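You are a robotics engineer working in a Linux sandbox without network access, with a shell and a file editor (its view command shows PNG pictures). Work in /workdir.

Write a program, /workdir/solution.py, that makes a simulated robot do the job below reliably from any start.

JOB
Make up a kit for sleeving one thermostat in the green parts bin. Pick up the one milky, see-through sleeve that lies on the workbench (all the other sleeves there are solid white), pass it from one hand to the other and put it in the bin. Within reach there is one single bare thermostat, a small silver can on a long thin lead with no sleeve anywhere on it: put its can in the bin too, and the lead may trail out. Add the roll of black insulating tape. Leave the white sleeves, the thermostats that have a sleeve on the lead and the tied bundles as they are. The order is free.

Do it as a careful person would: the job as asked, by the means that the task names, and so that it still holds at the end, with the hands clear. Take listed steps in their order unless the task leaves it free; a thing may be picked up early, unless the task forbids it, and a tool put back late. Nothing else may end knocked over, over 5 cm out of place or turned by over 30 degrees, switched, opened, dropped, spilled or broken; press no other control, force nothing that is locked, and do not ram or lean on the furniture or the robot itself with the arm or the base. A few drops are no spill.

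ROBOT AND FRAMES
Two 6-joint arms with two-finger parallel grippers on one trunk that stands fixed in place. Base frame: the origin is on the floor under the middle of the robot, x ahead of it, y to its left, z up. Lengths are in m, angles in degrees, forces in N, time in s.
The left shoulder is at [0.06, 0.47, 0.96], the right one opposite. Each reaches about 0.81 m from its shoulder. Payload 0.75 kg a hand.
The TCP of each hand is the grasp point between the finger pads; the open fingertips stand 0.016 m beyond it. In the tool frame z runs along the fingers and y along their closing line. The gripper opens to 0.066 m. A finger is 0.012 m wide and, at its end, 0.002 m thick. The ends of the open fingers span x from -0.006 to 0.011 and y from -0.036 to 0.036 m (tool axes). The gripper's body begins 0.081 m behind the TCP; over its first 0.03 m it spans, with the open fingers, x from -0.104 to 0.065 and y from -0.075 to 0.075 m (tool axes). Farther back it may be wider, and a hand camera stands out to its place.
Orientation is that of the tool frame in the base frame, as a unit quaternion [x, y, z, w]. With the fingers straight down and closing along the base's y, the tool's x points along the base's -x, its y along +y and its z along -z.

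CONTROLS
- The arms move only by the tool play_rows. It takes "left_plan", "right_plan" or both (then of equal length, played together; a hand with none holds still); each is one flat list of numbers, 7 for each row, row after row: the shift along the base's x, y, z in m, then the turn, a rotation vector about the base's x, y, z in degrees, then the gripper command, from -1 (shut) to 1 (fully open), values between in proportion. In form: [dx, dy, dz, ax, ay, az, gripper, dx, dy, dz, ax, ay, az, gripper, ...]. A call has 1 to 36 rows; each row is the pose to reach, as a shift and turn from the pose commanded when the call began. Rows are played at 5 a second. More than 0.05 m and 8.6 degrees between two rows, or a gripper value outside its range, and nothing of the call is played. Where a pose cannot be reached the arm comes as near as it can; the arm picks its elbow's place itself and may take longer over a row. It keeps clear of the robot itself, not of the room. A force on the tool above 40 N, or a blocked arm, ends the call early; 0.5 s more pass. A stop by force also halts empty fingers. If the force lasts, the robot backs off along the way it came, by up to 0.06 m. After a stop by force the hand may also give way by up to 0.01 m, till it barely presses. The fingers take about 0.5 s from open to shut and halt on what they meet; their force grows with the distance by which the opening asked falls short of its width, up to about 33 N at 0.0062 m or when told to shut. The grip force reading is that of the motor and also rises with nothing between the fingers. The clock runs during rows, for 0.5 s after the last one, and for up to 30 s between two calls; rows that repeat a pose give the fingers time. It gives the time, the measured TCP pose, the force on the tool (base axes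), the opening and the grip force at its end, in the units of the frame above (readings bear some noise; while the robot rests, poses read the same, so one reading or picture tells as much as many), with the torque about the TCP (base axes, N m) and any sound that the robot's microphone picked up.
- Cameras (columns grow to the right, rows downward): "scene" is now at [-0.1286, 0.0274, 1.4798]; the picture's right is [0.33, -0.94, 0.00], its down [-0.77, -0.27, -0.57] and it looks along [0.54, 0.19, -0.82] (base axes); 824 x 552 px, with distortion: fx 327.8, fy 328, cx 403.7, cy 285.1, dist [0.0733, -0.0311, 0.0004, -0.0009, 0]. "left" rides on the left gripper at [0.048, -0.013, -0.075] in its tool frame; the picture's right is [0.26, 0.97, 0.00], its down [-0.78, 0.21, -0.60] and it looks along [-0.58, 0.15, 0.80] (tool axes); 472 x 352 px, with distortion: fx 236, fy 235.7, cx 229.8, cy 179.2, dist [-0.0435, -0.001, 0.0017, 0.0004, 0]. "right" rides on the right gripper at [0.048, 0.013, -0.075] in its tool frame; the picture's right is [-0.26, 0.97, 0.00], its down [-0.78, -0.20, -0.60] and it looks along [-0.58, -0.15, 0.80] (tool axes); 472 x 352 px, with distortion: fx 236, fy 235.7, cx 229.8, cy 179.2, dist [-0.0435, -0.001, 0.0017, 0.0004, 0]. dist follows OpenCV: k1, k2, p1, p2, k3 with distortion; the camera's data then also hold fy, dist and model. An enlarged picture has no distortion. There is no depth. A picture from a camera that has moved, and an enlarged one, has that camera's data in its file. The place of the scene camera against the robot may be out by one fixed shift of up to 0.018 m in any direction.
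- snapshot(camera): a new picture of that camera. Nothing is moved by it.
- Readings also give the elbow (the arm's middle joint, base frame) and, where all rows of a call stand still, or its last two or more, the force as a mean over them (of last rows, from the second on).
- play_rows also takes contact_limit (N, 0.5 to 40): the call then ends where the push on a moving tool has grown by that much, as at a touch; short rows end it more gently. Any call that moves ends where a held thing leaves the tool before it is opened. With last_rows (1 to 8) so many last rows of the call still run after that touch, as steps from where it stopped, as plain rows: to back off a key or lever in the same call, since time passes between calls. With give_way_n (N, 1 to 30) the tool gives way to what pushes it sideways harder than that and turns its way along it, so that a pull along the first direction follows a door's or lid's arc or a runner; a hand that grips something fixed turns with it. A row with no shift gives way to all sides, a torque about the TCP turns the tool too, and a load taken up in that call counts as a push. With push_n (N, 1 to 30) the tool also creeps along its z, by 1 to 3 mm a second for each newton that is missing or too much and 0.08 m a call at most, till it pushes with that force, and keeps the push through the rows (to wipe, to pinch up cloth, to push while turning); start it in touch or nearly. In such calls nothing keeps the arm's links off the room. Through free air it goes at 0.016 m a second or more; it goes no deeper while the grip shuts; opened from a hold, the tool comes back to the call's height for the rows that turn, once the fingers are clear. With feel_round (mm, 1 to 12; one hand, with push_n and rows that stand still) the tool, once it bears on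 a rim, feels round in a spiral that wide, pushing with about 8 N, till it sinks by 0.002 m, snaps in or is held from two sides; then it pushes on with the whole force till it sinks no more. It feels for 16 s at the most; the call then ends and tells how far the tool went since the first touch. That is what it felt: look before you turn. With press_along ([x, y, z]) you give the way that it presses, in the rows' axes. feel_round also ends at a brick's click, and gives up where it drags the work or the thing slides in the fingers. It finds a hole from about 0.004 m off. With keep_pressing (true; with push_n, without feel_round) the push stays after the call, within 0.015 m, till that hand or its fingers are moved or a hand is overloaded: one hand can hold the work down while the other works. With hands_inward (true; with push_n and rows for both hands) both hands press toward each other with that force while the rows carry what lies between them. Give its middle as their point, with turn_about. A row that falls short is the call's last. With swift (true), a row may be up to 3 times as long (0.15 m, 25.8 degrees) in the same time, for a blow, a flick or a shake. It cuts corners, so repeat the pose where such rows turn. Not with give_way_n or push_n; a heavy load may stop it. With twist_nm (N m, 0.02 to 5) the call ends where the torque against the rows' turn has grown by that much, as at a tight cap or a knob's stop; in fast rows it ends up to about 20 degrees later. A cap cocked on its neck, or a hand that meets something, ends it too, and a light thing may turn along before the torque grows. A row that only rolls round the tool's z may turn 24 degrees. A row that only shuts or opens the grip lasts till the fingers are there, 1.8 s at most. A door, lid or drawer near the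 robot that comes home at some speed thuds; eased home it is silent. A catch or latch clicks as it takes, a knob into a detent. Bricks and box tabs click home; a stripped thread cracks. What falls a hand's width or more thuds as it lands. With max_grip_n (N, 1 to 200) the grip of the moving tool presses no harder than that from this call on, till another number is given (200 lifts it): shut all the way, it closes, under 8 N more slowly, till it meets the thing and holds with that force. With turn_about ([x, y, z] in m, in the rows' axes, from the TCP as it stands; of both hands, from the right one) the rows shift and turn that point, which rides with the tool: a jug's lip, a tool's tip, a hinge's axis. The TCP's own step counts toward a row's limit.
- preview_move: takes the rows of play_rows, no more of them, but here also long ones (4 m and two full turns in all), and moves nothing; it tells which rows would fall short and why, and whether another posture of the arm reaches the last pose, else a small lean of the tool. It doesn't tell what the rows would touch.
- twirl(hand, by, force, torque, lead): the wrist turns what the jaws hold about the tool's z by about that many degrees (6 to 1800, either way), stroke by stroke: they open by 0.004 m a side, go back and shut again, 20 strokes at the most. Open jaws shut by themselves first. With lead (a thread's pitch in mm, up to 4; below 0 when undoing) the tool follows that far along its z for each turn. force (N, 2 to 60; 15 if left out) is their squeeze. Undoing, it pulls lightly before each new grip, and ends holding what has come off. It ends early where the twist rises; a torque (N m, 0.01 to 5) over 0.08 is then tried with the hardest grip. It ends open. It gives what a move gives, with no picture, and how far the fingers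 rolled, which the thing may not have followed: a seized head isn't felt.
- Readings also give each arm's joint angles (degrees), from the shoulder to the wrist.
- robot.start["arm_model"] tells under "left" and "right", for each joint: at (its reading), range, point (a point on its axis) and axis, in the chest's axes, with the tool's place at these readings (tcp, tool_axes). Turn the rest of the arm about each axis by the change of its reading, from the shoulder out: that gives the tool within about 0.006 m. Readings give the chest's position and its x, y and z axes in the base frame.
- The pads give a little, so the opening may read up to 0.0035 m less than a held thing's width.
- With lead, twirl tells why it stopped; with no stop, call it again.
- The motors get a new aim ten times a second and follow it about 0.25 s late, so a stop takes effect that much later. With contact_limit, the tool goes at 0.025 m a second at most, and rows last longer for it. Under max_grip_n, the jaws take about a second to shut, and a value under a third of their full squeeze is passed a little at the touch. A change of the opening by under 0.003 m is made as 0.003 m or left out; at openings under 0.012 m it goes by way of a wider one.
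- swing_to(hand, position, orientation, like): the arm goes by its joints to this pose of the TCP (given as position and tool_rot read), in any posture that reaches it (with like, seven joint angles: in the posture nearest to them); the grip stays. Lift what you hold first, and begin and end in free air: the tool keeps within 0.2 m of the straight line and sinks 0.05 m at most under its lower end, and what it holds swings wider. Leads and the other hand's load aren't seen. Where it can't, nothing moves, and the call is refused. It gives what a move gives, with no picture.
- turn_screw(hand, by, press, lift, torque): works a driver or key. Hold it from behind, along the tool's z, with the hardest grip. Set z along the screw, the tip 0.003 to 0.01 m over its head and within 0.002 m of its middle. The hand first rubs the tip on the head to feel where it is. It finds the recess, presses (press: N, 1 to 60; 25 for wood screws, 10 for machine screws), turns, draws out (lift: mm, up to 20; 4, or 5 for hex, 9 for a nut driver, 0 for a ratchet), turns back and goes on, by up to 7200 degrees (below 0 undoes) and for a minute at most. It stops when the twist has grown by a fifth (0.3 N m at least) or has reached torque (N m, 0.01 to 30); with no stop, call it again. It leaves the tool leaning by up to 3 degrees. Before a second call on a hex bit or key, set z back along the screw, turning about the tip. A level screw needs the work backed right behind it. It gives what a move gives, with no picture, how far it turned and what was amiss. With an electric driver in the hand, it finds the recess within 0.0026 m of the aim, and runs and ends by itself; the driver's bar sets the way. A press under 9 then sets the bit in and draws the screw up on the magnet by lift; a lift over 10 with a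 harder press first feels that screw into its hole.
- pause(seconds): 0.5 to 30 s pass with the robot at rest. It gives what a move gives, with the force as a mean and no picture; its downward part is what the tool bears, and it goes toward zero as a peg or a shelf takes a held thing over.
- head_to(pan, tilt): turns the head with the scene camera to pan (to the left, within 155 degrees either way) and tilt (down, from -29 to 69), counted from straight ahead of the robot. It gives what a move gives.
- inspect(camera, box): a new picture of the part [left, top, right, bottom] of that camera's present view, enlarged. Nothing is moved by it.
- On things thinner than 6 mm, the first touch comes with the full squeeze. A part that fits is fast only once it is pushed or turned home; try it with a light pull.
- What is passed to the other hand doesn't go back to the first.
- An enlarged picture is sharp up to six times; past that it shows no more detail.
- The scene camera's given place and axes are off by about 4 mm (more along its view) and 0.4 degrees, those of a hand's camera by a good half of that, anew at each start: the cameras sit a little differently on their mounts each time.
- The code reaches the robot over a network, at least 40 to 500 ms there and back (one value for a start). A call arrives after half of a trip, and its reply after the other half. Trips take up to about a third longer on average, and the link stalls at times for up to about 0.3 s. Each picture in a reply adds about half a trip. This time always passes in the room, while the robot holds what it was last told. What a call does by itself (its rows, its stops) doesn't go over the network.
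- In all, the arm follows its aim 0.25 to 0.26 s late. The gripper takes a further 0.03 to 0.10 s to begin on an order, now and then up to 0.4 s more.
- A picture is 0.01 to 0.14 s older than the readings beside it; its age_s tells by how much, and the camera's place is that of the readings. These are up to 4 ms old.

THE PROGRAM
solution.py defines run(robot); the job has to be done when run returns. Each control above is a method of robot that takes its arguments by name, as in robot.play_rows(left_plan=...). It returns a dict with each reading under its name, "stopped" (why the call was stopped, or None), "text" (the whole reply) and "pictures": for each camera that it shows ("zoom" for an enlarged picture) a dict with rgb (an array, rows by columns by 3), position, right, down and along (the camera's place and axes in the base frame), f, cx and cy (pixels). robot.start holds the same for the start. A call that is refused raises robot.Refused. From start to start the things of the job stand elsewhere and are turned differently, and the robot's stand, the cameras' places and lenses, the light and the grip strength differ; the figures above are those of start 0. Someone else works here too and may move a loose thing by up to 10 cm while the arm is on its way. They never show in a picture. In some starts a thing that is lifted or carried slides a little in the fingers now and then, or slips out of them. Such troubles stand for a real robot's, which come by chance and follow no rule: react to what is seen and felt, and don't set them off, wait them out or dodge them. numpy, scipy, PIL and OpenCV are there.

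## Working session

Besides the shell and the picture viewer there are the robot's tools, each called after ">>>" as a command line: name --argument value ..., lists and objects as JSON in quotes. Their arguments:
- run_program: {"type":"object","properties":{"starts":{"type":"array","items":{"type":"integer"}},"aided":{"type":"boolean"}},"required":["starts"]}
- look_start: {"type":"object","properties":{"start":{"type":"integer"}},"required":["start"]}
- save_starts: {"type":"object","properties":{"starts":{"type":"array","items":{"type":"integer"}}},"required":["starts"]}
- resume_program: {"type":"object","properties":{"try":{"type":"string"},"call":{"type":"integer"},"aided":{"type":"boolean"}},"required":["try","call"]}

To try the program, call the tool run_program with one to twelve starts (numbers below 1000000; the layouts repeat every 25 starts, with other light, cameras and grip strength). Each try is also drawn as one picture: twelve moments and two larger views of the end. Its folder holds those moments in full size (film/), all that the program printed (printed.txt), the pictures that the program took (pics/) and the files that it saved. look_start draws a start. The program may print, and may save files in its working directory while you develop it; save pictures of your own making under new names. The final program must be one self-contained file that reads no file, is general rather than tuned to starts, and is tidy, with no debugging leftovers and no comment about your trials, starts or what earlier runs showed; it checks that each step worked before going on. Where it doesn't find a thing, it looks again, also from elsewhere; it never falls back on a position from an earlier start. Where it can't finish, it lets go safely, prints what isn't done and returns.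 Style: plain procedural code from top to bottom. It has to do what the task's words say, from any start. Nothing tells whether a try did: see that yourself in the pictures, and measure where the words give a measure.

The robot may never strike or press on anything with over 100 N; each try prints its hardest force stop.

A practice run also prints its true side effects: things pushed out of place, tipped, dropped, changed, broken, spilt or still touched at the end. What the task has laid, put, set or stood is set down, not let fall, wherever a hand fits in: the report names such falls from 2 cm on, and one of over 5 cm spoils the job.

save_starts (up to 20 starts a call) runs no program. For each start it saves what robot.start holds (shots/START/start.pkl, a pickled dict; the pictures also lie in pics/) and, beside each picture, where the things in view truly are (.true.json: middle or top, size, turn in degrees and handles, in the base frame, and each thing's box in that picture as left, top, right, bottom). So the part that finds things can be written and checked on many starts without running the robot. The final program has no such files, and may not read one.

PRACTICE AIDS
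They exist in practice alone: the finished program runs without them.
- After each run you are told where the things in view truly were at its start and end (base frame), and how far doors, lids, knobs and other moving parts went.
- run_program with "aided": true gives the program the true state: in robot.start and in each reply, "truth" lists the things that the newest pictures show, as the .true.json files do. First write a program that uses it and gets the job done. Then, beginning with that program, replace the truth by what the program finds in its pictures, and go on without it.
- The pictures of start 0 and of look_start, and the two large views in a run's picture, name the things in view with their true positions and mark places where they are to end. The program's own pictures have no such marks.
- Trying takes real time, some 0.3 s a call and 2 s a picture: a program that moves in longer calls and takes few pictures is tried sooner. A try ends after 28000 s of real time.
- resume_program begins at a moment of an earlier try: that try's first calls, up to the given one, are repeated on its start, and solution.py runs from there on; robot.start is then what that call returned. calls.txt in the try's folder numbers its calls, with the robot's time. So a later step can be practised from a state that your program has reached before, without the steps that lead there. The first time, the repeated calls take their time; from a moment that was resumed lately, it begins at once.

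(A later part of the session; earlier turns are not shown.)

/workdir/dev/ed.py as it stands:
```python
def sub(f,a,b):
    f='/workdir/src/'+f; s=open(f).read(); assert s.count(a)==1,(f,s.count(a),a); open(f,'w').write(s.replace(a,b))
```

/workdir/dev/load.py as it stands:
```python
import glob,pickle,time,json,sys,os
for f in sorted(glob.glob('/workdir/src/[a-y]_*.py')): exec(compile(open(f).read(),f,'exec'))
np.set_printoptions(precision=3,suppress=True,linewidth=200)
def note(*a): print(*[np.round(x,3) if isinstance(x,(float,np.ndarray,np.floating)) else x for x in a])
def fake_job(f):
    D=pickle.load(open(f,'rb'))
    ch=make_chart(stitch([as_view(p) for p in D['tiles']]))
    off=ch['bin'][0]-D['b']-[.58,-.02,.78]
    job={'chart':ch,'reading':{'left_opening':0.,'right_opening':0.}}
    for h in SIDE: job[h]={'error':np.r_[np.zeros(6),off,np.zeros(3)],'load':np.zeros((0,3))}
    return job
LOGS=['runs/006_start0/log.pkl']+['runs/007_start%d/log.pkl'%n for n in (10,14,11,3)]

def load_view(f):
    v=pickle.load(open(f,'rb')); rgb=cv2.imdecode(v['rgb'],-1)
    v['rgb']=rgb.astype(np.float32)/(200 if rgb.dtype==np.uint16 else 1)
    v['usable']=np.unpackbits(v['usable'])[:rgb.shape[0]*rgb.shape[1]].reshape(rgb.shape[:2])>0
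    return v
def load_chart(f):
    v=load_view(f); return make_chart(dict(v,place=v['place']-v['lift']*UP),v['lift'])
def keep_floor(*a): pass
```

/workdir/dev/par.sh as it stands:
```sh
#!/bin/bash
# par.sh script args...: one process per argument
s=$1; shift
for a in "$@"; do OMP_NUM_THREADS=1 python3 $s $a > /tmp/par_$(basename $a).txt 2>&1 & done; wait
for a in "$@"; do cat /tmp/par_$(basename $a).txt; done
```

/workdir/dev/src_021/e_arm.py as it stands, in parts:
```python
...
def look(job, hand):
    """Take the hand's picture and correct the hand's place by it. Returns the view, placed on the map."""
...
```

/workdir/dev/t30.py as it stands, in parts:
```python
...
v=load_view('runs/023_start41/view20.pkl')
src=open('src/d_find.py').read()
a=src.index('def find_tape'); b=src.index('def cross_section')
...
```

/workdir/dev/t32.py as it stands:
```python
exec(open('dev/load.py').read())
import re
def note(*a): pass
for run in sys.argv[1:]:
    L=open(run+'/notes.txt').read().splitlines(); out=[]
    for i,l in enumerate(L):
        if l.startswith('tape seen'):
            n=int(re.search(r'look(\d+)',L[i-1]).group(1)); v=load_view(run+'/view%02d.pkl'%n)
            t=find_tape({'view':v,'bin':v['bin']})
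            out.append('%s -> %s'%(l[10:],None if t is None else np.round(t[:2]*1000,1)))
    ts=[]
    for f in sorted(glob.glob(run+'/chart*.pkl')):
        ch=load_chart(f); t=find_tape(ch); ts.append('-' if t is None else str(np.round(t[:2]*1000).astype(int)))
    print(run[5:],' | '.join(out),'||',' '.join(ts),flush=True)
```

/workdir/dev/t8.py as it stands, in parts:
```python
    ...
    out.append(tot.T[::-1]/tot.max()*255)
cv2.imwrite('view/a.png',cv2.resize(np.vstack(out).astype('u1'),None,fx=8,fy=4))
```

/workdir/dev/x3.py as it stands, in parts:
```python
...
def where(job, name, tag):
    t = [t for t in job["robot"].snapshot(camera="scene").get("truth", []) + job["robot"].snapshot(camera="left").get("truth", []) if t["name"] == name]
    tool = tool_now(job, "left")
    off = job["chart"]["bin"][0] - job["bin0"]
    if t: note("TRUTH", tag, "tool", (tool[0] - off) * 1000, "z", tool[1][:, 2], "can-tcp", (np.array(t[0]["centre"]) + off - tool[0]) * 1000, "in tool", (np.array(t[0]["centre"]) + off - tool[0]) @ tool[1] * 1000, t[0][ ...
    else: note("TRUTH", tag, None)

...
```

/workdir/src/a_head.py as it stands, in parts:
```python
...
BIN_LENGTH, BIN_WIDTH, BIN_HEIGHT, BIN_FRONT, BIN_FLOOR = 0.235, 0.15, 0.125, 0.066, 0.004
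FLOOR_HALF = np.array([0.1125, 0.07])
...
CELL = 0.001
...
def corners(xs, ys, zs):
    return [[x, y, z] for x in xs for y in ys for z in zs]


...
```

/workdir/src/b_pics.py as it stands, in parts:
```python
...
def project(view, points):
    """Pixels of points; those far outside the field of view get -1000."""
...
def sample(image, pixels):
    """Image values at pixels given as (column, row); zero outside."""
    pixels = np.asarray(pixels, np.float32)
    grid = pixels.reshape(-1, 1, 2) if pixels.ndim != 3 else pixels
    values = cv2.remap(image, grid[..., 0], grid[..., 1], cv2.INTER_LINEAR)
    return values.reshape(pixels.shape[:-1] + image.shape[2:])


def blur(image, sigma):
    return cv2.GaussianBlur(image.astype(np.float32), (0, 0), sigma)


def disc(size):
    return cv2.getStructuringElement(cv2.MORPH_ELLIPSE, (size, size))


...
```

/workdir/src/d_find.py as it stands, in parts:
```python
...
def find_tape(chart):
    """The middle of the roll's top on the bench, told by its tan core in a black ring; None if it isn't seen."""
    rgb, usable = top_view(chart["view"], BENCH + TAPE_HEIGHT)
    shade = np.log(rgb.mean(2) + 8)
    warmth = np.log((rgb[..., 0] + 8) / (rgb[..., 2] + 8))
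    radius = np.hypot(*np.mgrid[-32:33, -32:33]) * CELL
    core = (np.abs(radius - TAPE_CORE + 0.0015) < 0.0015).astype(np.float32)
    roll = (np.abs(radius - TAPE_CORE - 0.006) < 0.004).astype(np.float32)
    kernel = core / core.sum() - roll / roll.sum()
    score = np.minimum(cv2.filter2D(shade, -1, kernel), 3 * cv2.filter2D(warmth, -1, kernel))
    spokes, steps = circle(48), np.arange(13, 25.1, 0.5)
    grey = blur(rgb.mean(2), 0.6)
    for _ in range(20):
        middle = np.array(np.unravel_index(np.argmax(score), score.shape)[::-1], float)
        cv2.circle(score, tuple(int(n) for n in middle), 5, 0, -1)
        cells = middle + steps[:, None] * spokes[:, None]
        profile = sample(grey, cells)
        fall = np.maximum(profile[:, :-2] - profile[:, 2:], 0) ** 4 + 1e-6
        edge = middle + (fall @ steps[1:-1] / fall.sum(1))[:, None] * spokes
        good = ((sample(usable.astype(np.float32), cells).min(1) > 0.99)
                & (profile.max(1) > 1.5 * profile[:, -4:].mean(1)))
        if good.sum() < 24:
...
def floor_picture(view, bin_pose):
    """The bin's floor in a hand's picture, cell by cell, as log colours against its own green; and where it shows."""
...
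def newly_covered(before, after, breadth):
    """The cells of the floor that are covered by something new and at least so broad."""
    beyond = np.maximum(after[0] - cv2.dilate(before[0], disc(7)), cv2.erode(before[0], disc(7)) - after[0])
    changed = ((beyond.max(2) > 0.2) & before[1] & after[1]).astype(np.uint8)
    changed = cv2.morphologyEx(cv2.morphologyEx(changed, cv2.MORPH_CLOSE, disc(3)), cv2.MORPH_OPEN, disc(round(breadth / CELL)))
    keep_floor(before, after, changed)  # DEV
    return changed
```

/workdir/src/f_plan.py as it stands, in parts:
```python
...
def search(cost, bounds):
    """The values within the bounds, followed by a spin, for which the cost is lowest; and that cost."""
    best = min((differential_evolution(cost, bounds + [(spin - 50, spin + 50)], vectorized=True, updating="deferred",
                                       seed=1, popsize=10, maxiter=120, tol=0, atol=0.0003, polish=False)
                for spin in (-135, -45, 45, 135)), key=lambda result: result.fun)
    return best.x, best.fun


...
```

```bash
cd /workdir && cat > dev/t33.py <<'EOF'
exec(open('dev/load.py').read())
import re
P=[]
for run in sorted(glob.glob('runs/02[0-9]_*')):
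    if not os.path.exists(run+'/notes.txt'): continue
    L=open(run+'/notes.txt').read().splitlines(); seq=[]; name=None; first=False
    for i,l in enumerate(L):
        if l.startswith('====='): name=l.split()[-3]
        if l.startswith('peep') and not seq: first=True
        if '-> look' in l: 
            last=int(re.search(r'look(\d+)',l).group(1))
            if first: seq.append((last,None,None)); first=False
        if l.startswith('area'): seq.append((last,name,l))
    for a,b in zip(seq,seq[1:]):
        try: P.append((run,b[0],b[1],b[2],load_view(run+'/view%02d.pkl'%a[0]),load_view(run+'/view%02d.pkl'%b[0])))
        except Exception as e: print(run,e)
pickle.dump(P,open('dev/peeps.pkl','wb')); print(len(P))
for p in P: print(p[:4],end='; ')
EOF
python3 dev/t33.py | cut -c1-6000
```

```text
93
('runs/020_start11', 14, 'tape', 'area 3320 True'); ('runs/020_start11', 35, 'sleeve', 'area 465 True'); ('runs/020_start11', 47, 'thermostat', 'area 885 True'); ('runs/020_start12', 14, 'tape', 'area 4135 True'); ('runs/020_start12', 26, 'sleeve', 'area 659 True'); ('runs/020_start12', 39, 'thermostat', 'area 1176 True'); ('runs/020_start13', 14, 'tape', 'area 3236 True'); ('runs/020_start13', 21, 'sleeve', 'area 0 False'); ('runs/020_start13', 28, 'sleeve', 'area 0 False'); ('runs/020_start13', 49, 'thermostat', 'area 1106 True'); ('runs/020_start13', 61, 'sleeve', 'area 1411 True'); ('runs/020_start16', 14, 'tape', 'area 3295 True'); ('runs/020_start16', 26, 'sleeve', 'area 460 True'); ('runs/020_start16', 39, 'thermostat', 'area 920 True'); ('runs/020_start17', 14, 'tape', 'area 3357 True'); ('runs/020_start17', 26, 'sleeve', 'area 521 True'); ('runs/020_start17', 39, 'thermostat', 'area 1348 True'); ('runs/020_start18', 16, 'tape', 'area 1.517e+04 True'); ('runs/020_start18',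 28, 'sleeve', 'area 384 True'); ('runs/020_start18', 41, 'thermostat', 'area 585 True'); ('runs/020_start19', 14, 'tape', 'area 4312 True'); ('runs/020_start19', 27, 'sleeve', 'area 493 True'); ('runs/020_start19', 40, 'thermostat', 'area 1709 True'); ('runs/020_start20', 14, 'tape', 'area 3324 True'); ('runs/020_start20', 26, 'sleeve', 'area 415 True'); ('runs/020_start20', 39, 'thermostat', 'area 714 True'); ('runs/020_start21', 14, 'tape', 'area 3975 True'); ('runs/020_start21', 26, 'sleeve', 'area 499 True'); ('runs/020_start21', 39, 'thermostat', 'area 1205 True'); ('runs/020_start9', 14, 'tape', 'area 3640 True'); ('runs/020_start9', 26, 'sleeve', 'area 311 True'); ('runs/020_start9', 39, 'thermostat', 'area 776 True'); ('runs/021_start11', 15, 'tape', 'area 3218 True'); ('runs/021_start11', 29, 'sleeve', 'area 401 True'); ('runs/021_start11', 43, 'thermostat', 'area 0 True'); ('runs/021_start13', 15, 'tape', 'area 3959 True'); ('runs/021_start13', 29, 'sleeve', 'area 1399 True'); ('runs/021_start13', 44, 'thermostat', 'area 755 True'); ('runs/021_start21', 18, 'tape', 'area 1.368e+04 True'); ('runs/021_start21', 32, 'sleeve', 'area 490 True'); ('runs/021_start21', 46, 'thermostat', 'area 616 True'); ('runs/021_start22', 15, 'tape', 'area 3886 True'); ('runs/021_start22', 29, 'sleeve', 'area 474 True'); ('runs/021_start22', 44, 'thermostat', 'area 622 True'); ('runs/021_start23', 17, 'tape', 'area 1.668e+04 True'); ('runs/021_start23', 31, 'sleeve', 'area 1355 True'); ('runs/021_start23', 46, 'thermostat', 'area 593 True'); ('runs/021_start24', 15, 'tape', 'area 4119 True'); ('runs/021_start24', 29, 'sleeve', 'area 558 True'); ('runs/021_start24', 44, 'thermostat', 'area 658 True'); ('runs/021_start25', 15, 'tape', 'area 3825 True'); ('runs/021_start25', 29, 'sleeve',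 'area 472 True'); ('runs/021_start25', 44, 'thermostat', 'area 699 True'); ('runs/021_start26', 15, 'tape', 'area 3185 True'); ('runs/021_start26', 29, 'sleeve', 'area 323 True'); ('runs/021_start26', 44, 'thermostat', 'area 1007 True'); ('runs/021_start27', 15, 'tape', 'area 4464 True'); ('runs/021_start27', 29, 'sleeve', 'area 701 True'); ('runs/021_start27', 44, 'thermostat', 'area 620 True'); ('runs/021_start43', 15, 'tape', 'area 4293 True'); ('runs/021_start43', 29, 'sleeve', 'area 1379 True'); ('runs/021_start43', 44, 'thermostat', 'area 858 True'); ('runs/022_start11', 11, 'thermostat', 'area 0 False'); ('runs/022_start11', 25, 'thermostat', 'area 0 False'); ('runs/022_start13', 19, 'thermostat', 'area 6652 True'); ('runs/022_start16', 19, 'thermostat', 'area 689 True'); ('runs/022_start17', 19, 'thermostat', 'area 622 True'); ('runs/022_start26', 19, 'thermostat', 'area 640 True'); ('runs/022_start27', 19, 'thermostat', 'area 695 True'); ('runs/023_start28', 18, 'sleeve', 'area 465 True'); ('runs/023_start28', 28, 'tape', 'area 3227 True'); ('runs/023_start28', 42, 'thermostat', 'area 603 True'); ('runs/023_start29', 18, 'sleeve', 'area 539 True'); ('runs/023_start29', 28, 'tape', 'area 3878 True'); ('runs/023_start29', 42, 'thermostat', 'area 709 True'); ('runs/023_start31', 18, 'sleeve', 'area 487 True'); ('runs/023_start31', 28, 'tape', 'area 3205 True'); ('runs/023_start31', 42, 'thermostat', 'area 427 True'); ('runs/023_start33', 14, 'sleeve', 'area 2510 False'); ('runs/023_start33', 24, 'tape', 'area 3720 True'); ('runs/023_start33', 38, 'thermostat', 'area 446 True'); ('runs/023_start36', 18, 'sleeve', 'area 538 True'); ('runs/023_start36', 28, 'tape', 'area 3296 True'); ('runs/023_start36', 42, 'thermostat', 'area 605 True'); ('runs/023_start41', 18, 'sleeve',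 'area 460 True'); ('runs/023_start41', 44, 'thermostat', 'area 729 True'); ('runs/023_start41', 54, 'tape', 'area 3603 True'); ('runs/023_start42', 18, 'sleeve', 'area 473 True'); ('runs/023_start42', 28, 'tape', 'area 3536 True'); ('runs/023_start42', 42, 'thermostat', 'area 660 True'); ('runs/023_start52', 18, 'sleeve', 'area 535 True'); ('runs/023_start52', 28, 'tape', 'area 4704 True'); ('runs/023_start52', 42, 'thermostat', 'area 314 True'); 
```

```bash
cd /workdir && python3 - <<'EOF'
exec(open('dev/ed.py').read())
sub('d_find.py','''    shade = np.log(rgb.mean(2) + 8)
    warmth = np.log((rgb[..., 0] + 8) / (rgb[..., 2] + 8))
''','''    grey, warmth = blur(rgb.mean(2), 0.6), rgb[..., 0] - rgb[..., 2]
''')
sub('d_find.py','''    score = np.minimum(cv2.filter2D(shade, -1, kernel), 3 * cv2.filter2D(warmth, -1, kernel))
''','''    score = np.minimum(cv2.filter2D(grey, -1, kernel), 2 * cv2.filter2D(warmth, -1, kernel))
''')
sub('d_find.py','''    grey = blur(rgb.mean(2), 0.6)
    for _ in range(20):
''','''    for _ in range(12):
''')
EOF
dev/par.sh dev/t32.py runs/023_* runs/021_* runs/020_*; ls shots | wc -l; ls dev
```

```text
023_start28 [1.9 1.7 0. ] -> [520.2 148.1] | [1.8 1.5 0. ] -> [520.2 147.9] || [518 146] [518 146] - - -
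023_start29 [1.4 0.9 0. ] -> [477.2 142.5] | [1.4 0.8 0. ] -> [477.2 142.4] || [476 142] [476 142] - - -
023_start31 [ 0.3 -2.   0. ] -> [462.7  70.1] | [ 1.2 -3.1  0. ] -> [463.6  69. ] || [462  72] [462  72] - - -
023_start33 [1.5 2.6 0. ] -> [462.8 137.2] | [0.7 3.2 0. ] -> [462.  137.8] || [461 135] [461 135] - - -
023_start36 [-0.847  0.146  0.   ] -> [472.8  37. ] | [-1.2 -0.4  0. ] -> [472.4  36.5] || [474  37] [474  37] - - -
023_start41 None -> [458.2  72.1] | None -> [458.8  72.7] | None -> [458.8  72.6] | None -> [458.6  72.2] | None -> [458.5  72. ] | None -> [458.5  71.6] | [1.7 0.8 0. ] -> [458.4  72.4] | [1.6 0.8 0. ] -> [458.2  72.4] || [457  72] [457  72] [457  72] [457  72] [457  72] [457  72] [457  72] [457  72] [457  72] [457  72] -
023_start42 [2.7 1.7 0. ] -> [517.  121.7] | [2.4 1.6 0. ] -> [516.6 121.6] || [514 120] [514 120] - - -
021_start13 [1.8 0.8 0. ] -> [462.4 141.2] | [1.4 0.3 0. ] -> [461.9 140.8] || [461 140] - - - -
021_start21 [0.9 1.1 0. ] -> [483.3 136.5] | [0.523 0.485 0.   ] -> [482.9 135.9] || [482 135] - - - -
021_start22 [2.  1.5 0. ] -> [460.9 135. ] | [1.9 1.7 0. ] -> [460.7 135.2] || [459 133] - - - -
021_start24 [1.1 1.1 0. ] -> [469.2 130.5] | [0.814 0.917 0.   ] -> [468.9 130.4] || [468 129] - - - -
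021_start26 [1.8 1.6 0. ] -> [467.  136.9] | [1.9 2.1 0. ] -> [467.  137.4] || [465 135] - - - -
021_start27 [1.2 1.4 0. ] -> [437. 203.] | [1.2 1.7 0. ] -> [437.  203.3] || [436 202] - - - -
021_start43 [0.818 0.518 0.   ] -> [471.1 150. ] | [0.707 0.391 0.   ] -> [471.  149.9] || [470 149] - - - -
020_start11 [-0.245 -0.463  0.   ] -> [474.   58.3] | [-0.6 -1.2  0. ] -> [473.6  57.6] || [474  59] - - - -
020_start12 [1.5 1.7 0. ] -> [460.6 130.3] | [1.7 2.2 0. ] -> [460.8 130.8] || [459 129] - - - -
020_start16 [-0.048 -0.762  0.   ] -> [441.8  89.5] | [ 0.5 -1.1  0. ] -> [442.3  89.2] || [442  90] - - - -
020_start17 [0.941 0.676 0.   ] -> [516.9 155.7] | [0.676 0.333 0.   ] -> [516.6 155.4] || [516 155] - - - -
020_start19 [1.8 1.5 0. ] -> [469.7 138.6] | [1.7 1.2 0. ] -> [469.6 138.3] || [468 137] - - - -
020_start21 [1.  1.3 0. ] -> [483.4 136.7] | [0.977 0.974 0.   ] -> [483.4 136.4] || [482 135] - - - -
020_start9 [0.989 0.882 0.   ] -> [478.7 144.4] | [0.874 0.726 0.   ] -> [478.6 144.2] || [478 143] - - - -
25
base.py
ctl.py
devhooks.py
ed.py
feas.py
geo.py
id1.py
id2.py
id3.py
id4.py
keep_018.py
kin.py
load.py
m1.py
m2.py
m_thermo.py
o1.py
o2.py
par.sh
peeps.pkl
pnp.py
reg.pkl
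sheet.py
src_021
t1.py
t10.py
t11.py
t12.py
t13.py
t14.py
t15.py
t16.py
t17.py
t18.py
t19.py
t2.py
t20.py
t3.py
t30.py
t31.py
t32.py
t33.py
t4.py
t5.py
t6.py
t7.py
t8.py
t9.py
x1.py
x2.py
x3.py
```

```bash
cd /workdir && cat > dev/par.sh <<'EOF'
#!/bin/bash
# par.sh script args...: two processes at a time
s=$1; shift
printf '%s\n' "$@" | OMP_NUM_THREADS=1 xargs -P2 -n1 python3 $s
EOF
dev/par.sh dev/t32.py runs/023_start52 runs/021_start11 runs/021_start23 runs/021_start25 runs/020_start13 runs/020_start18 runs/020_start20
```

```text
021_start11 [-0.267 -0.207  0.   ] -> [474.   58.6] | [-0.719 -0.968  0.   ] -> [473.5  57.8] || [474  59] - - -
023_start52 [0.989 0.549 0.   ] -> [440.4 179.9] | [2.4 0.8 0. ] -> [441.8 180.1] || [439 179] [439 179] - - -
021_start25 [1.6 1.5 0. ] -> [455.5 135.7] | [1.3 1.4 0. ] -> [455.2 135.6] || [454 134] - - - -
021_start23 [1.9 1.6 0. ] -> [470.5 141.7] | [1.6 1.7 0. ] -> [470.2 141.8] || [469 140] [469 140] - - - -
020_start18 [0.4 1.2 0. ] -> [482.5 143.7] | [0.41  0.928 0.   ] -> [482.5 143.5] || [482 143] [482 143] - - - -
020_start13 [1.8 0.7 0. ] -> [462.3 141.1] | [1.4 0.5 0. ] -> [461.9 140.9] || [460 140] - - - - - - -
020_start20 [-0.1  2.1  0. ] -> [457.5 115.5] | [-0.   1.9  0. ] -> [457.5 115.3] || [458 113] - - - -
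```

```bash
cd /workdir && cat > dev/t34.py <<'EOF'
exec(open('dev/load.py').read())
P=pickle.load(open('dev/peeps.pkl','rb'))
def fp(view):
    bin_pose=view['bin']
    xs, ys = (np.arange(-half, half, CELL) for half in FLOOR_HALF)
    points = np.reshape(corners(xs, ys, [BIN_FLOOR + 0.003]), (len(xs), len(ys), 3))
    pixels = project(view, bin_pose[0] + points @ bin_pose[1].T)
    rgb, usable = sample(blur(view["rgb"], 0.7), pixels), sample(view["usable"].astype(np.float32), pixels) > 0.99
    return rgb,usable
Q=[(p[0],p[1],p[2],p[3],fp(p[4]),fp(p[5])) for p in P]
pickle.dump(Q,open('dev/floors.pkl','wb'))
T=[]
for q in Q:
    if q[0][5:8] in('021','023') or 'start13' in q[0]:
        im=np.clip(q[5][0]*q[5][1][...,None]*1.3,0,255)[::-1,::-1,::-1].astype('u1').copy()[40:]
        cv2.putText(im,q[0][6:8]+'/'+q[0][14:]+' '+q[2][:4],(2,12),0,0.4,(0,255,255)); T.append(im)
print(len(T))
while len(T)%13: T.append(T[0]*0)
cv2.imwrite('view/a.png',np.vstack([np.hstack(T[i:i+13]) for i in range(0,len(T),13)]))
EOF
python3 dev/t34.py
```

```text
60
```

View /workdir/view/a.png

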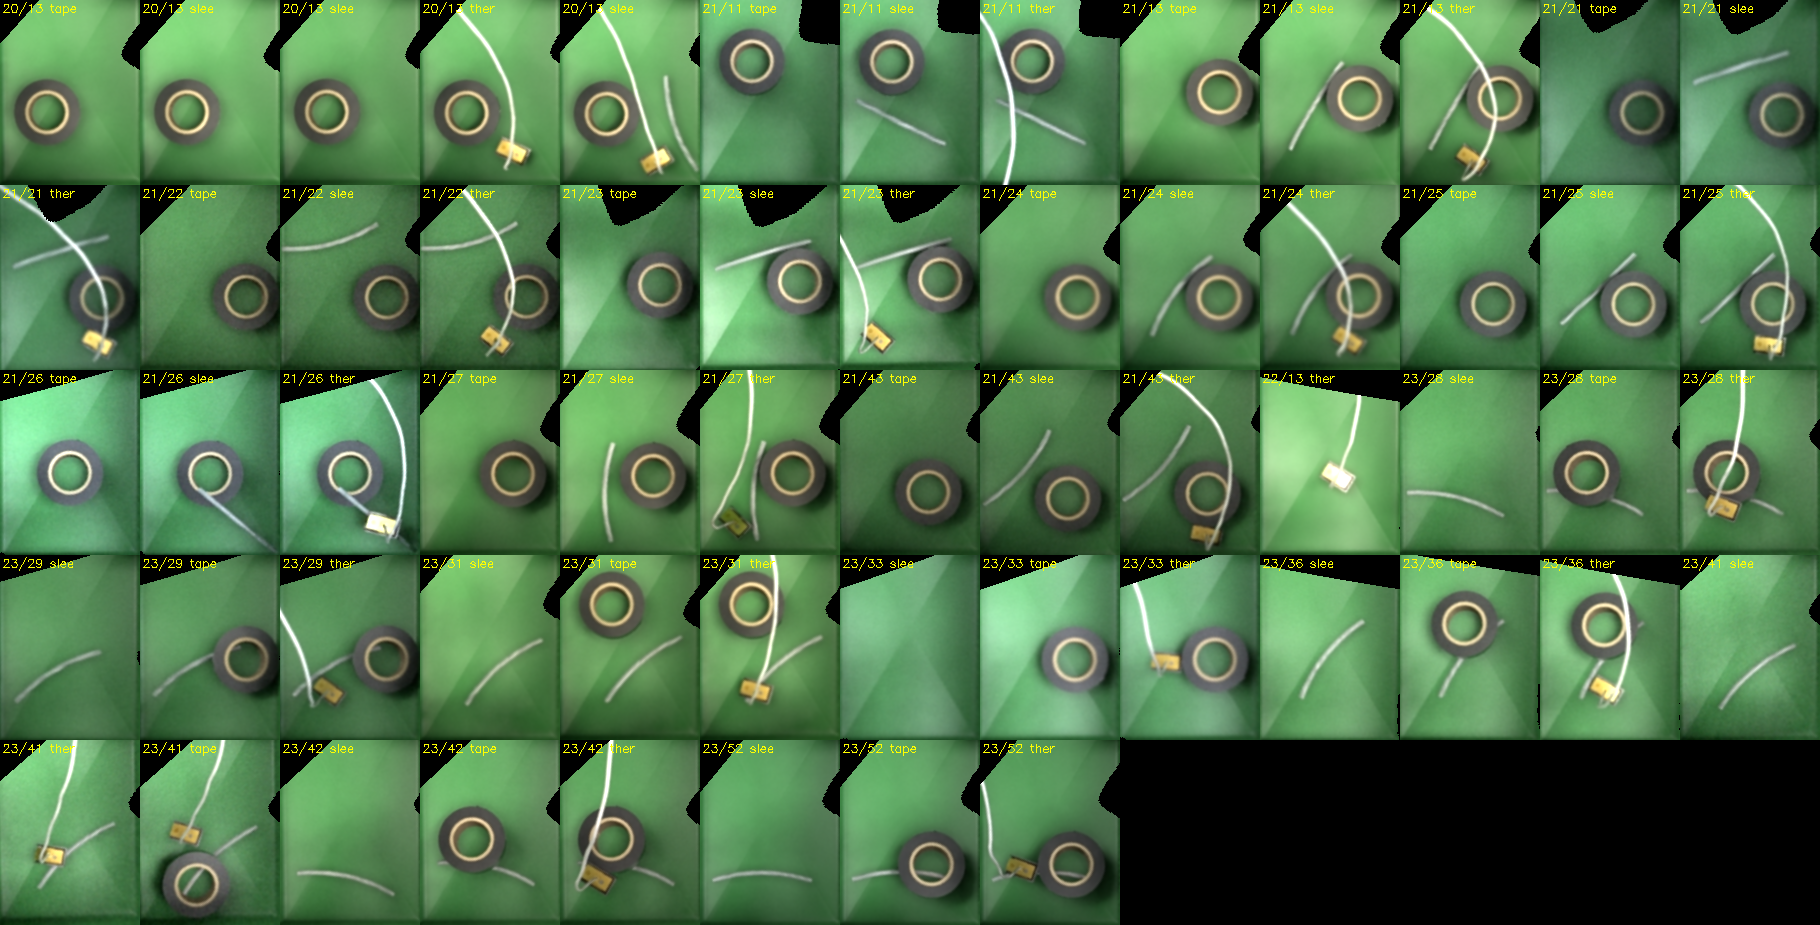

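```bash
cd /workdir && python3 - <<'EOF'
exec(open('dev/ed.py').read())
sub('d_find.py','''    """The cells of the floor that are covered by something new and at least so broad."""
    beyond = np.maximum(after[0] - cv2.dilate(before[0], disc(7)), cv2.erode(before[0], disc(7)) - after[0])
    changed = ((beyond.max(2) > 0.2) & before[1] & after[1]).astype(np.uint8)
''','''    """The cells of the floor that are covered by something new, less green than the floor nearby and at least so broad."""
    beyond = np.maximum(after[0] - cv2.dilate(before[0], disc(7)), cv2.erode(before[0], disc(7)) - after[0])
    greenness = np.where(after[1], after[0] @ np.float32([-0.5, 1, -0.5]), 0)
    dull = cv2.morphologyEx(greenness, cv2.MORPH_BLACKHAT, disc(41)) > 0.12
    changed = ((beyond.max(2) > 0.2) & dull & before[1] & after[1]).astype(np.uint8)
''')
EOF
cat > dev/t35.py <<'EOF'
exec(open('dev/load.py').read())
P=pickle.load(open('dev/peeps.pkl','rb'))
B={'sleeve':0.003,'tape':0.007,'thermostat':0.008}
out={k:[] for k in B}
for p in P:
    a,b=floor_picture(p[4],p[4]['bin']),floor_picture(p[5],p[5]['bin'])
    out[p[2]].append('%s/%s:%d(%s)'%(p[0][6:8],p[0][14:],newly_covered(a,b,B[p[2]]).sum(),p[3].split()[1]))
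for k in out: print(k,' '.join(out[k]))
# empty floors of different runs against each other
E=[floor_picture(p[4],p[4]['bin']) for i,p in enumerate(P) if i==0 or P[i-1][0]!=p[0]]
print([int(newly_covered(a,b,0.003).sum()) for a,b in zip(E,E[1:])])
EOF
python3 dev/t35.py
```

```text
sleeve 20/11:465(465) 20/12:594(659) 20/13:0(0) 20/13:0(0) 20/13:1283(1411) 20/16:447(460) 20/17:521(521) 20/18:384(384) 20/19:493(493) 20/20:395(415) 20/21:487(499) 20/9:311(311) 21/11:401(401) 21/13:757(1399) 21/21:490(490) 21/22:470(474) 21/23:529(1355) 21/24:552(558) 21/25:427(472) 21/26:304(323) 21/27:559(701) 21/43:784(1379) 23/28:465(465) 23/29:539(539) 23/31:487(487) 23/33:165(2510) 23/36:538(538) 23/41:460(460) 23/42:473(473) 23/52:452(535)
tape 20/11:2734(3320) 20/12:2760(4135) 20/13:2829(3236) 20/16:2701(3295) 20/17:2854(3357) 20/18:3518(1.517e+04) 20/19:2963(4312) 20/20:2337(3324) 20/21:2794(3975) 20/9:2511(3640) 21/11:2675(3218) 21/13:2845(3959) 21/21:3430(1.368e+04) 21/22:2786(3886) 21/23:4183(1.668e+04) 21/24:2841(4119) 21/25:2588(3825) 21/26:2711(3185) 21/27:2944(4464) 21/43:2676(4293) 23/28:2835(3227) 23/29:2671(3878) 23/31:2718(3205) 23/33:2713(3720) 23/36:2624(3296) 23/41:2559(3603) 23/42:2960(3536) 23/52:2738(4704)
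thermostat 20/11:569(885) 20/12:423(1176) 20/13:644(1106) 20/16:680(920) 20/17:628(1348) 20/18:449(585) 20/19:494(1709) 20/20:536(714) 20/21:587(1205) 20/9:580(776) 21/11:0(0) 21/13:683(755) 21/21:419(616) 21/22:505(622) 21/23:572(593) 21/24:616(658) 21/25:488(699) 21/26:622(1007) 21/27:111(620) 21/43:577(858) 22/11:0(0) 22/11:0(0) 22/13:819(6652) 22/16:662(689) 22/17:556(622) 22/26:640(640) 22/27:605(695) 23/28:591(603) 23/29:474(709) 23/31:322(427) 23/33:403(446) 23/36:548(605) 23/41:446(729) 23/42:253(660) 23/52:106(314)
[292, 97, 0, 144, 1194, 23, 169, 0, 0, 410, 639, 913, 553, 2645, 579, 0, 102, 111, 132, 726, 805, 802, 115, 56, 143, 0, 0, 28, 300, 49, 61, 46, 0]
```

```bash
cd /workdir && python3 - <<'EOF'
exec(open('dev/ed.py').read())
sub('d_find.py','''np.where(after[1], after[0] @ np.float32([-0.5, 1, -0.5]), 0)''','''np.where(after[1], after[0][..., 1] - after[0][..., ::2].max(2), 0)''')
sub('d_find.py','''disc(41)) > 0.12''','''disc(51)) > 0.15''')
EOF
python3 dev/t35.py
```

```text
sleeve 20/11:465(465) 20/12:584(659) 20/13:0(0) 20/13:0(0) 20/13:1283(1411) 20/16:447(460) 20/17:521(521) 20/18:384(384) 20/19:493(493) 20/20:388(415) 20/21:486(499) 20/9:311(311) 21/11:401(401) 21/13:748(1399) 21/21:490(490) 21/22:470(474) 21/23:508(1355) 21/24:544(558) 21/25:428(472) 21/26:307(323) 21/27:559(701) 21/43:771(1379) 23/28:465(465) 23/29:539(539) 23/31:487(487) 23/33:90(2510) 23/36:538(538) 23/41:460(460) 23/42:473(473) 23/52:452(535)
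tape 20/11:2770(3320) 20/12:2819(4135) 20/13:2905(3236) 20/16:2658(3295) 20/17:2917(3357) 20/18:3491(1.517e+04) 20/19:2942(4312) 20/20:2359(3324) 20/21:2781(3975) 20/9:2563(3640) 21/11:2666(3218) 21/13:2841(3959) 21/21:3450(1.368e+04) 21/22:2783(3886) 21/23:4550(1.668e+04) 21/24:2832(4119) 21/25:2633(3825) 21/26:2729(3185) 21/27:3037(4464) 21/43:2720(4293) 23/28:2834(3227) 23/29:2652(3878) 23/31:2723(3205) 23/33:2711(3720) 23/36:2584(3296) 23/41:2607(3603) 23/42:2984(3536) 23/52:2730(4704)
thermostat 20/11:634(885) 20/12:631(1176) 20/13:674(1106) 20/16:668(920) 20/17:641(1348) 20/18:504(585) 20/19:620(1709) 20/20:585(714) 20/21:606(1205) 20/9:583(776) 21/11:0(0) 21/13:686(755) 21/21:616(616) 21/22:586(622) 21/23:576(593) 21/24:627(658) 21/25:611(699) 21/26:668(1007) 21/27:417(620) 21/43:588(858) 22/11:0(0) 22/11:0(0) 22/13:550(6652) 22/16:663(689) 22/17:562(622) 22/26:640(640) 22/27:618(695) 23/28:603(603) 23/29:586(709) 23/31:361(427) 23/33:446(446) 23/36:595(605) 23/41:512(729) 23/42:655(660) 23/52:274(314)
[292, 97, 0, 174, 899, 150, 138, 0, 0, 376, 565, 913, 388, 2702, 472, 0, 54, 89, 66, 674, 776, 445, 158, 45, 85, 0, 0, 10, 335, 21, 50, 67, 0]
```

```bash
cd /workdir && for d in runs/023_*; do echo "== $d"; awk '/^=====/{n=$0} /^placing/{p=$0} /^move.*True F/{m=$0} /^grip/{if (m!="" && $4>0 && $4<0.03 && p!="") print substr(p,9,95) " | " m; m=""}' $d/notes.txt | sed 's/  */ /g' | cut -c1-210; done
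```

```text
== runs/023_start28
right 0.04965 [-52. 15.2 63.7 35. 13.3 62. ] low -8 mean 32 top 66 | move right 135 [-0.2 3.9 8.7] [ 0.293 -0.823 0.275] 0.0032 True F 27
left 0.04354 [-68.7 15.2 77.1 47.4 -3.6 -90.1] low 20 mean 49 top 78 | move left 214.4 [ 0.9 -0.4 1.3] [-0.162 0.086 0.258] 0.0128 True F 8
left 0.02101 [-46. 6.3 114.4 55.3 -6.3 -6.6] low 10 mean 18 top 26 | move left 313.4 [-0.8 -2.7 4.7] [-0.717 -0.663 -0.156] 0 True F 11
== runs/023_start29
right 0.01888 [-55.1 40.8 45.8 24.3 16.3 106. ] low -8 mean 21 top 43 | move right 151.1 [1.1 3.2 7.8] [ 0.361 -0.618 0.592] 0.0034 True F 7
left 0.0379 [-46.5 -12.5 64.1 35.9 -16.3 -55. ] low 16 mean 43 top 70 | move left 247.7 [-1.9 -0.6 1.9] [-0.045 0.392 -0.258] 0.0125 True F 6
left 0.006229 [-36.9 12.1 99.4 42.5 -6.5 -8.5] low -4 mean 4 top 12 | move left 368.9 [ 0.8 -0. 2.3] [-0.174 -0.364 0.278] 0 True F 28
== runs/023_start31
right 0.01527 [-53.8 26.5 44.3 7.7 10.5 124.1] low -9 mean 20 top 39 | move right 130 [ 1.9 -2.7 1.8] [ 0.068 -0.28 0.28 ] 0.0036 True F 9
right 0.01229 [-6.2 29. 34.6 18.7 16.2 64.3] low 0 mean 12 top 23 | move right 217 [ 2. -1.4 3. ] [-0.118 -0.486 -0.165] 0.0141 True F 8
left 0.02723 [-41.2 12. 108.2 47.5 -17. -4.9] low 7 mean 15 top 23 | move left 315.3 [-2.3 -2. 1.7] [-0.223 -0.066 -0.427] 0 True F 30
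== runs/023_start33
left 0.02448 [ -39.8 -28.1 51.1 28.2 -12.6 -120.2] low 2 mean 26 top 51 | move left 220.3 [ 1.4 -0.9 1.7] [-0.242 -0.187 0.042] 0.0132 True F 36
left 0.01978 [ -9.7 17.6 109.8 34.1 -5.6 -9.4] low 10 mean 18 top 26 | move left 336.3 [-0.5 -0.6 -1.6] [-0.316 -0.179 0.086] 0 True F 31
== runs/023_start36
right 0.01366 [-39.7 28.8 42.4 8.8 13. 132.7] low -9 mean 19 top 37 | move right 153.4 [0. 5.6 8.4] [ 0.707 -0.857 0.703] 0.0034 True F 11
right 0.01419 [-25.2 20.6 33.3 2. 12.9 60.1] low 0 mean 14 top 28 | move right 253.7 [ 1.4 -0.9 1.4] [ 0.213 -0.172 -0.223] 0.0139 True F 34
left 0.05228 [-56.9 4.5 122.3 54. -28.7 -27.9] low 15 mean 23 top 31 | move left 381.8 [ 0.175 -0.129 0.367] [-0.009 -0.018 -0.231] 0 True F 26
== runs/023_start41
right 0.0142 [-58.3 28.6 42.5 11.4 10.4 121.2] low -9 mean 19 top 37 | move right 133.9 [1.5 2.3 7.1] [ 0.582 -0.574 0.035] 0.0034 True F 10
left 0.003165 [-64.1 12.6 106.7 66.2 -3.1 -2.7] low -9 mean -1 top 7 | move left 489.3 [ 1.2 1.7 -0.1] [-0.06 0.022 0.476] 0 True F 29
left 0.04537 [-69.2 17.3 79.2 50.1 -5.8 -93.3] low 21 mean 51 top 81 | move left 579.7 [ 1.6 2.1 -1.1] [ 0.386 -0.079 0.352] 0.0125 True F 15
== runs/023_start42
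right 0.04722 [-59.4 14.6 62.4 31. 12.6 62.6] low -9 mean 31 top 64 | move right 153.5 [ 0.9 3.6 10.7] [ 0.715 -0.849 0.35 ] 0.0034 True F 25
left 0.04324 [-67.1 15.3 76.3 46.6 -2.4 -88.7] low 20 mean 49 top 78 | move left 244.2 [ 1. -0.4 1.1] [-0.401 -0.114 0.063] 0.0126 True F 29
left 0.02026 [-45.3 11.5 114.9 50.1 -8.2 -9.6] low 10 mean 18 top 26 | move left 361.6 [-0.7 -1.1 1.7] [-0.055 -0.008 -0.255] 0 True F 26
== runs/023_start52
right 0.04764 [-53.5 24.2 62.3 34.3 15.3 67.9] low -9 mean 31 top 64 | move right 130.8 [ 0.2 4.3 11.2] [ 0.7 -1. 0.7] 0.0033 True F 11
left 0.02425 [ -50.6 -29.8 48. 22.7 -12.2 -111.1] low 3 mean 25 top 47 | move left 207.6 [0.834 0.636 0.316] [-0.033 -0.211 0.093] 0.0122 True F 17
left 0.01988 [-26.9 14.8 104.5 30. -4.9 -9.2] low 10 mean 18 top 26 | move left 304.9 [-1. 0.1 0.3] [0.142 0.15 0.08 ] 0 True F 5
```

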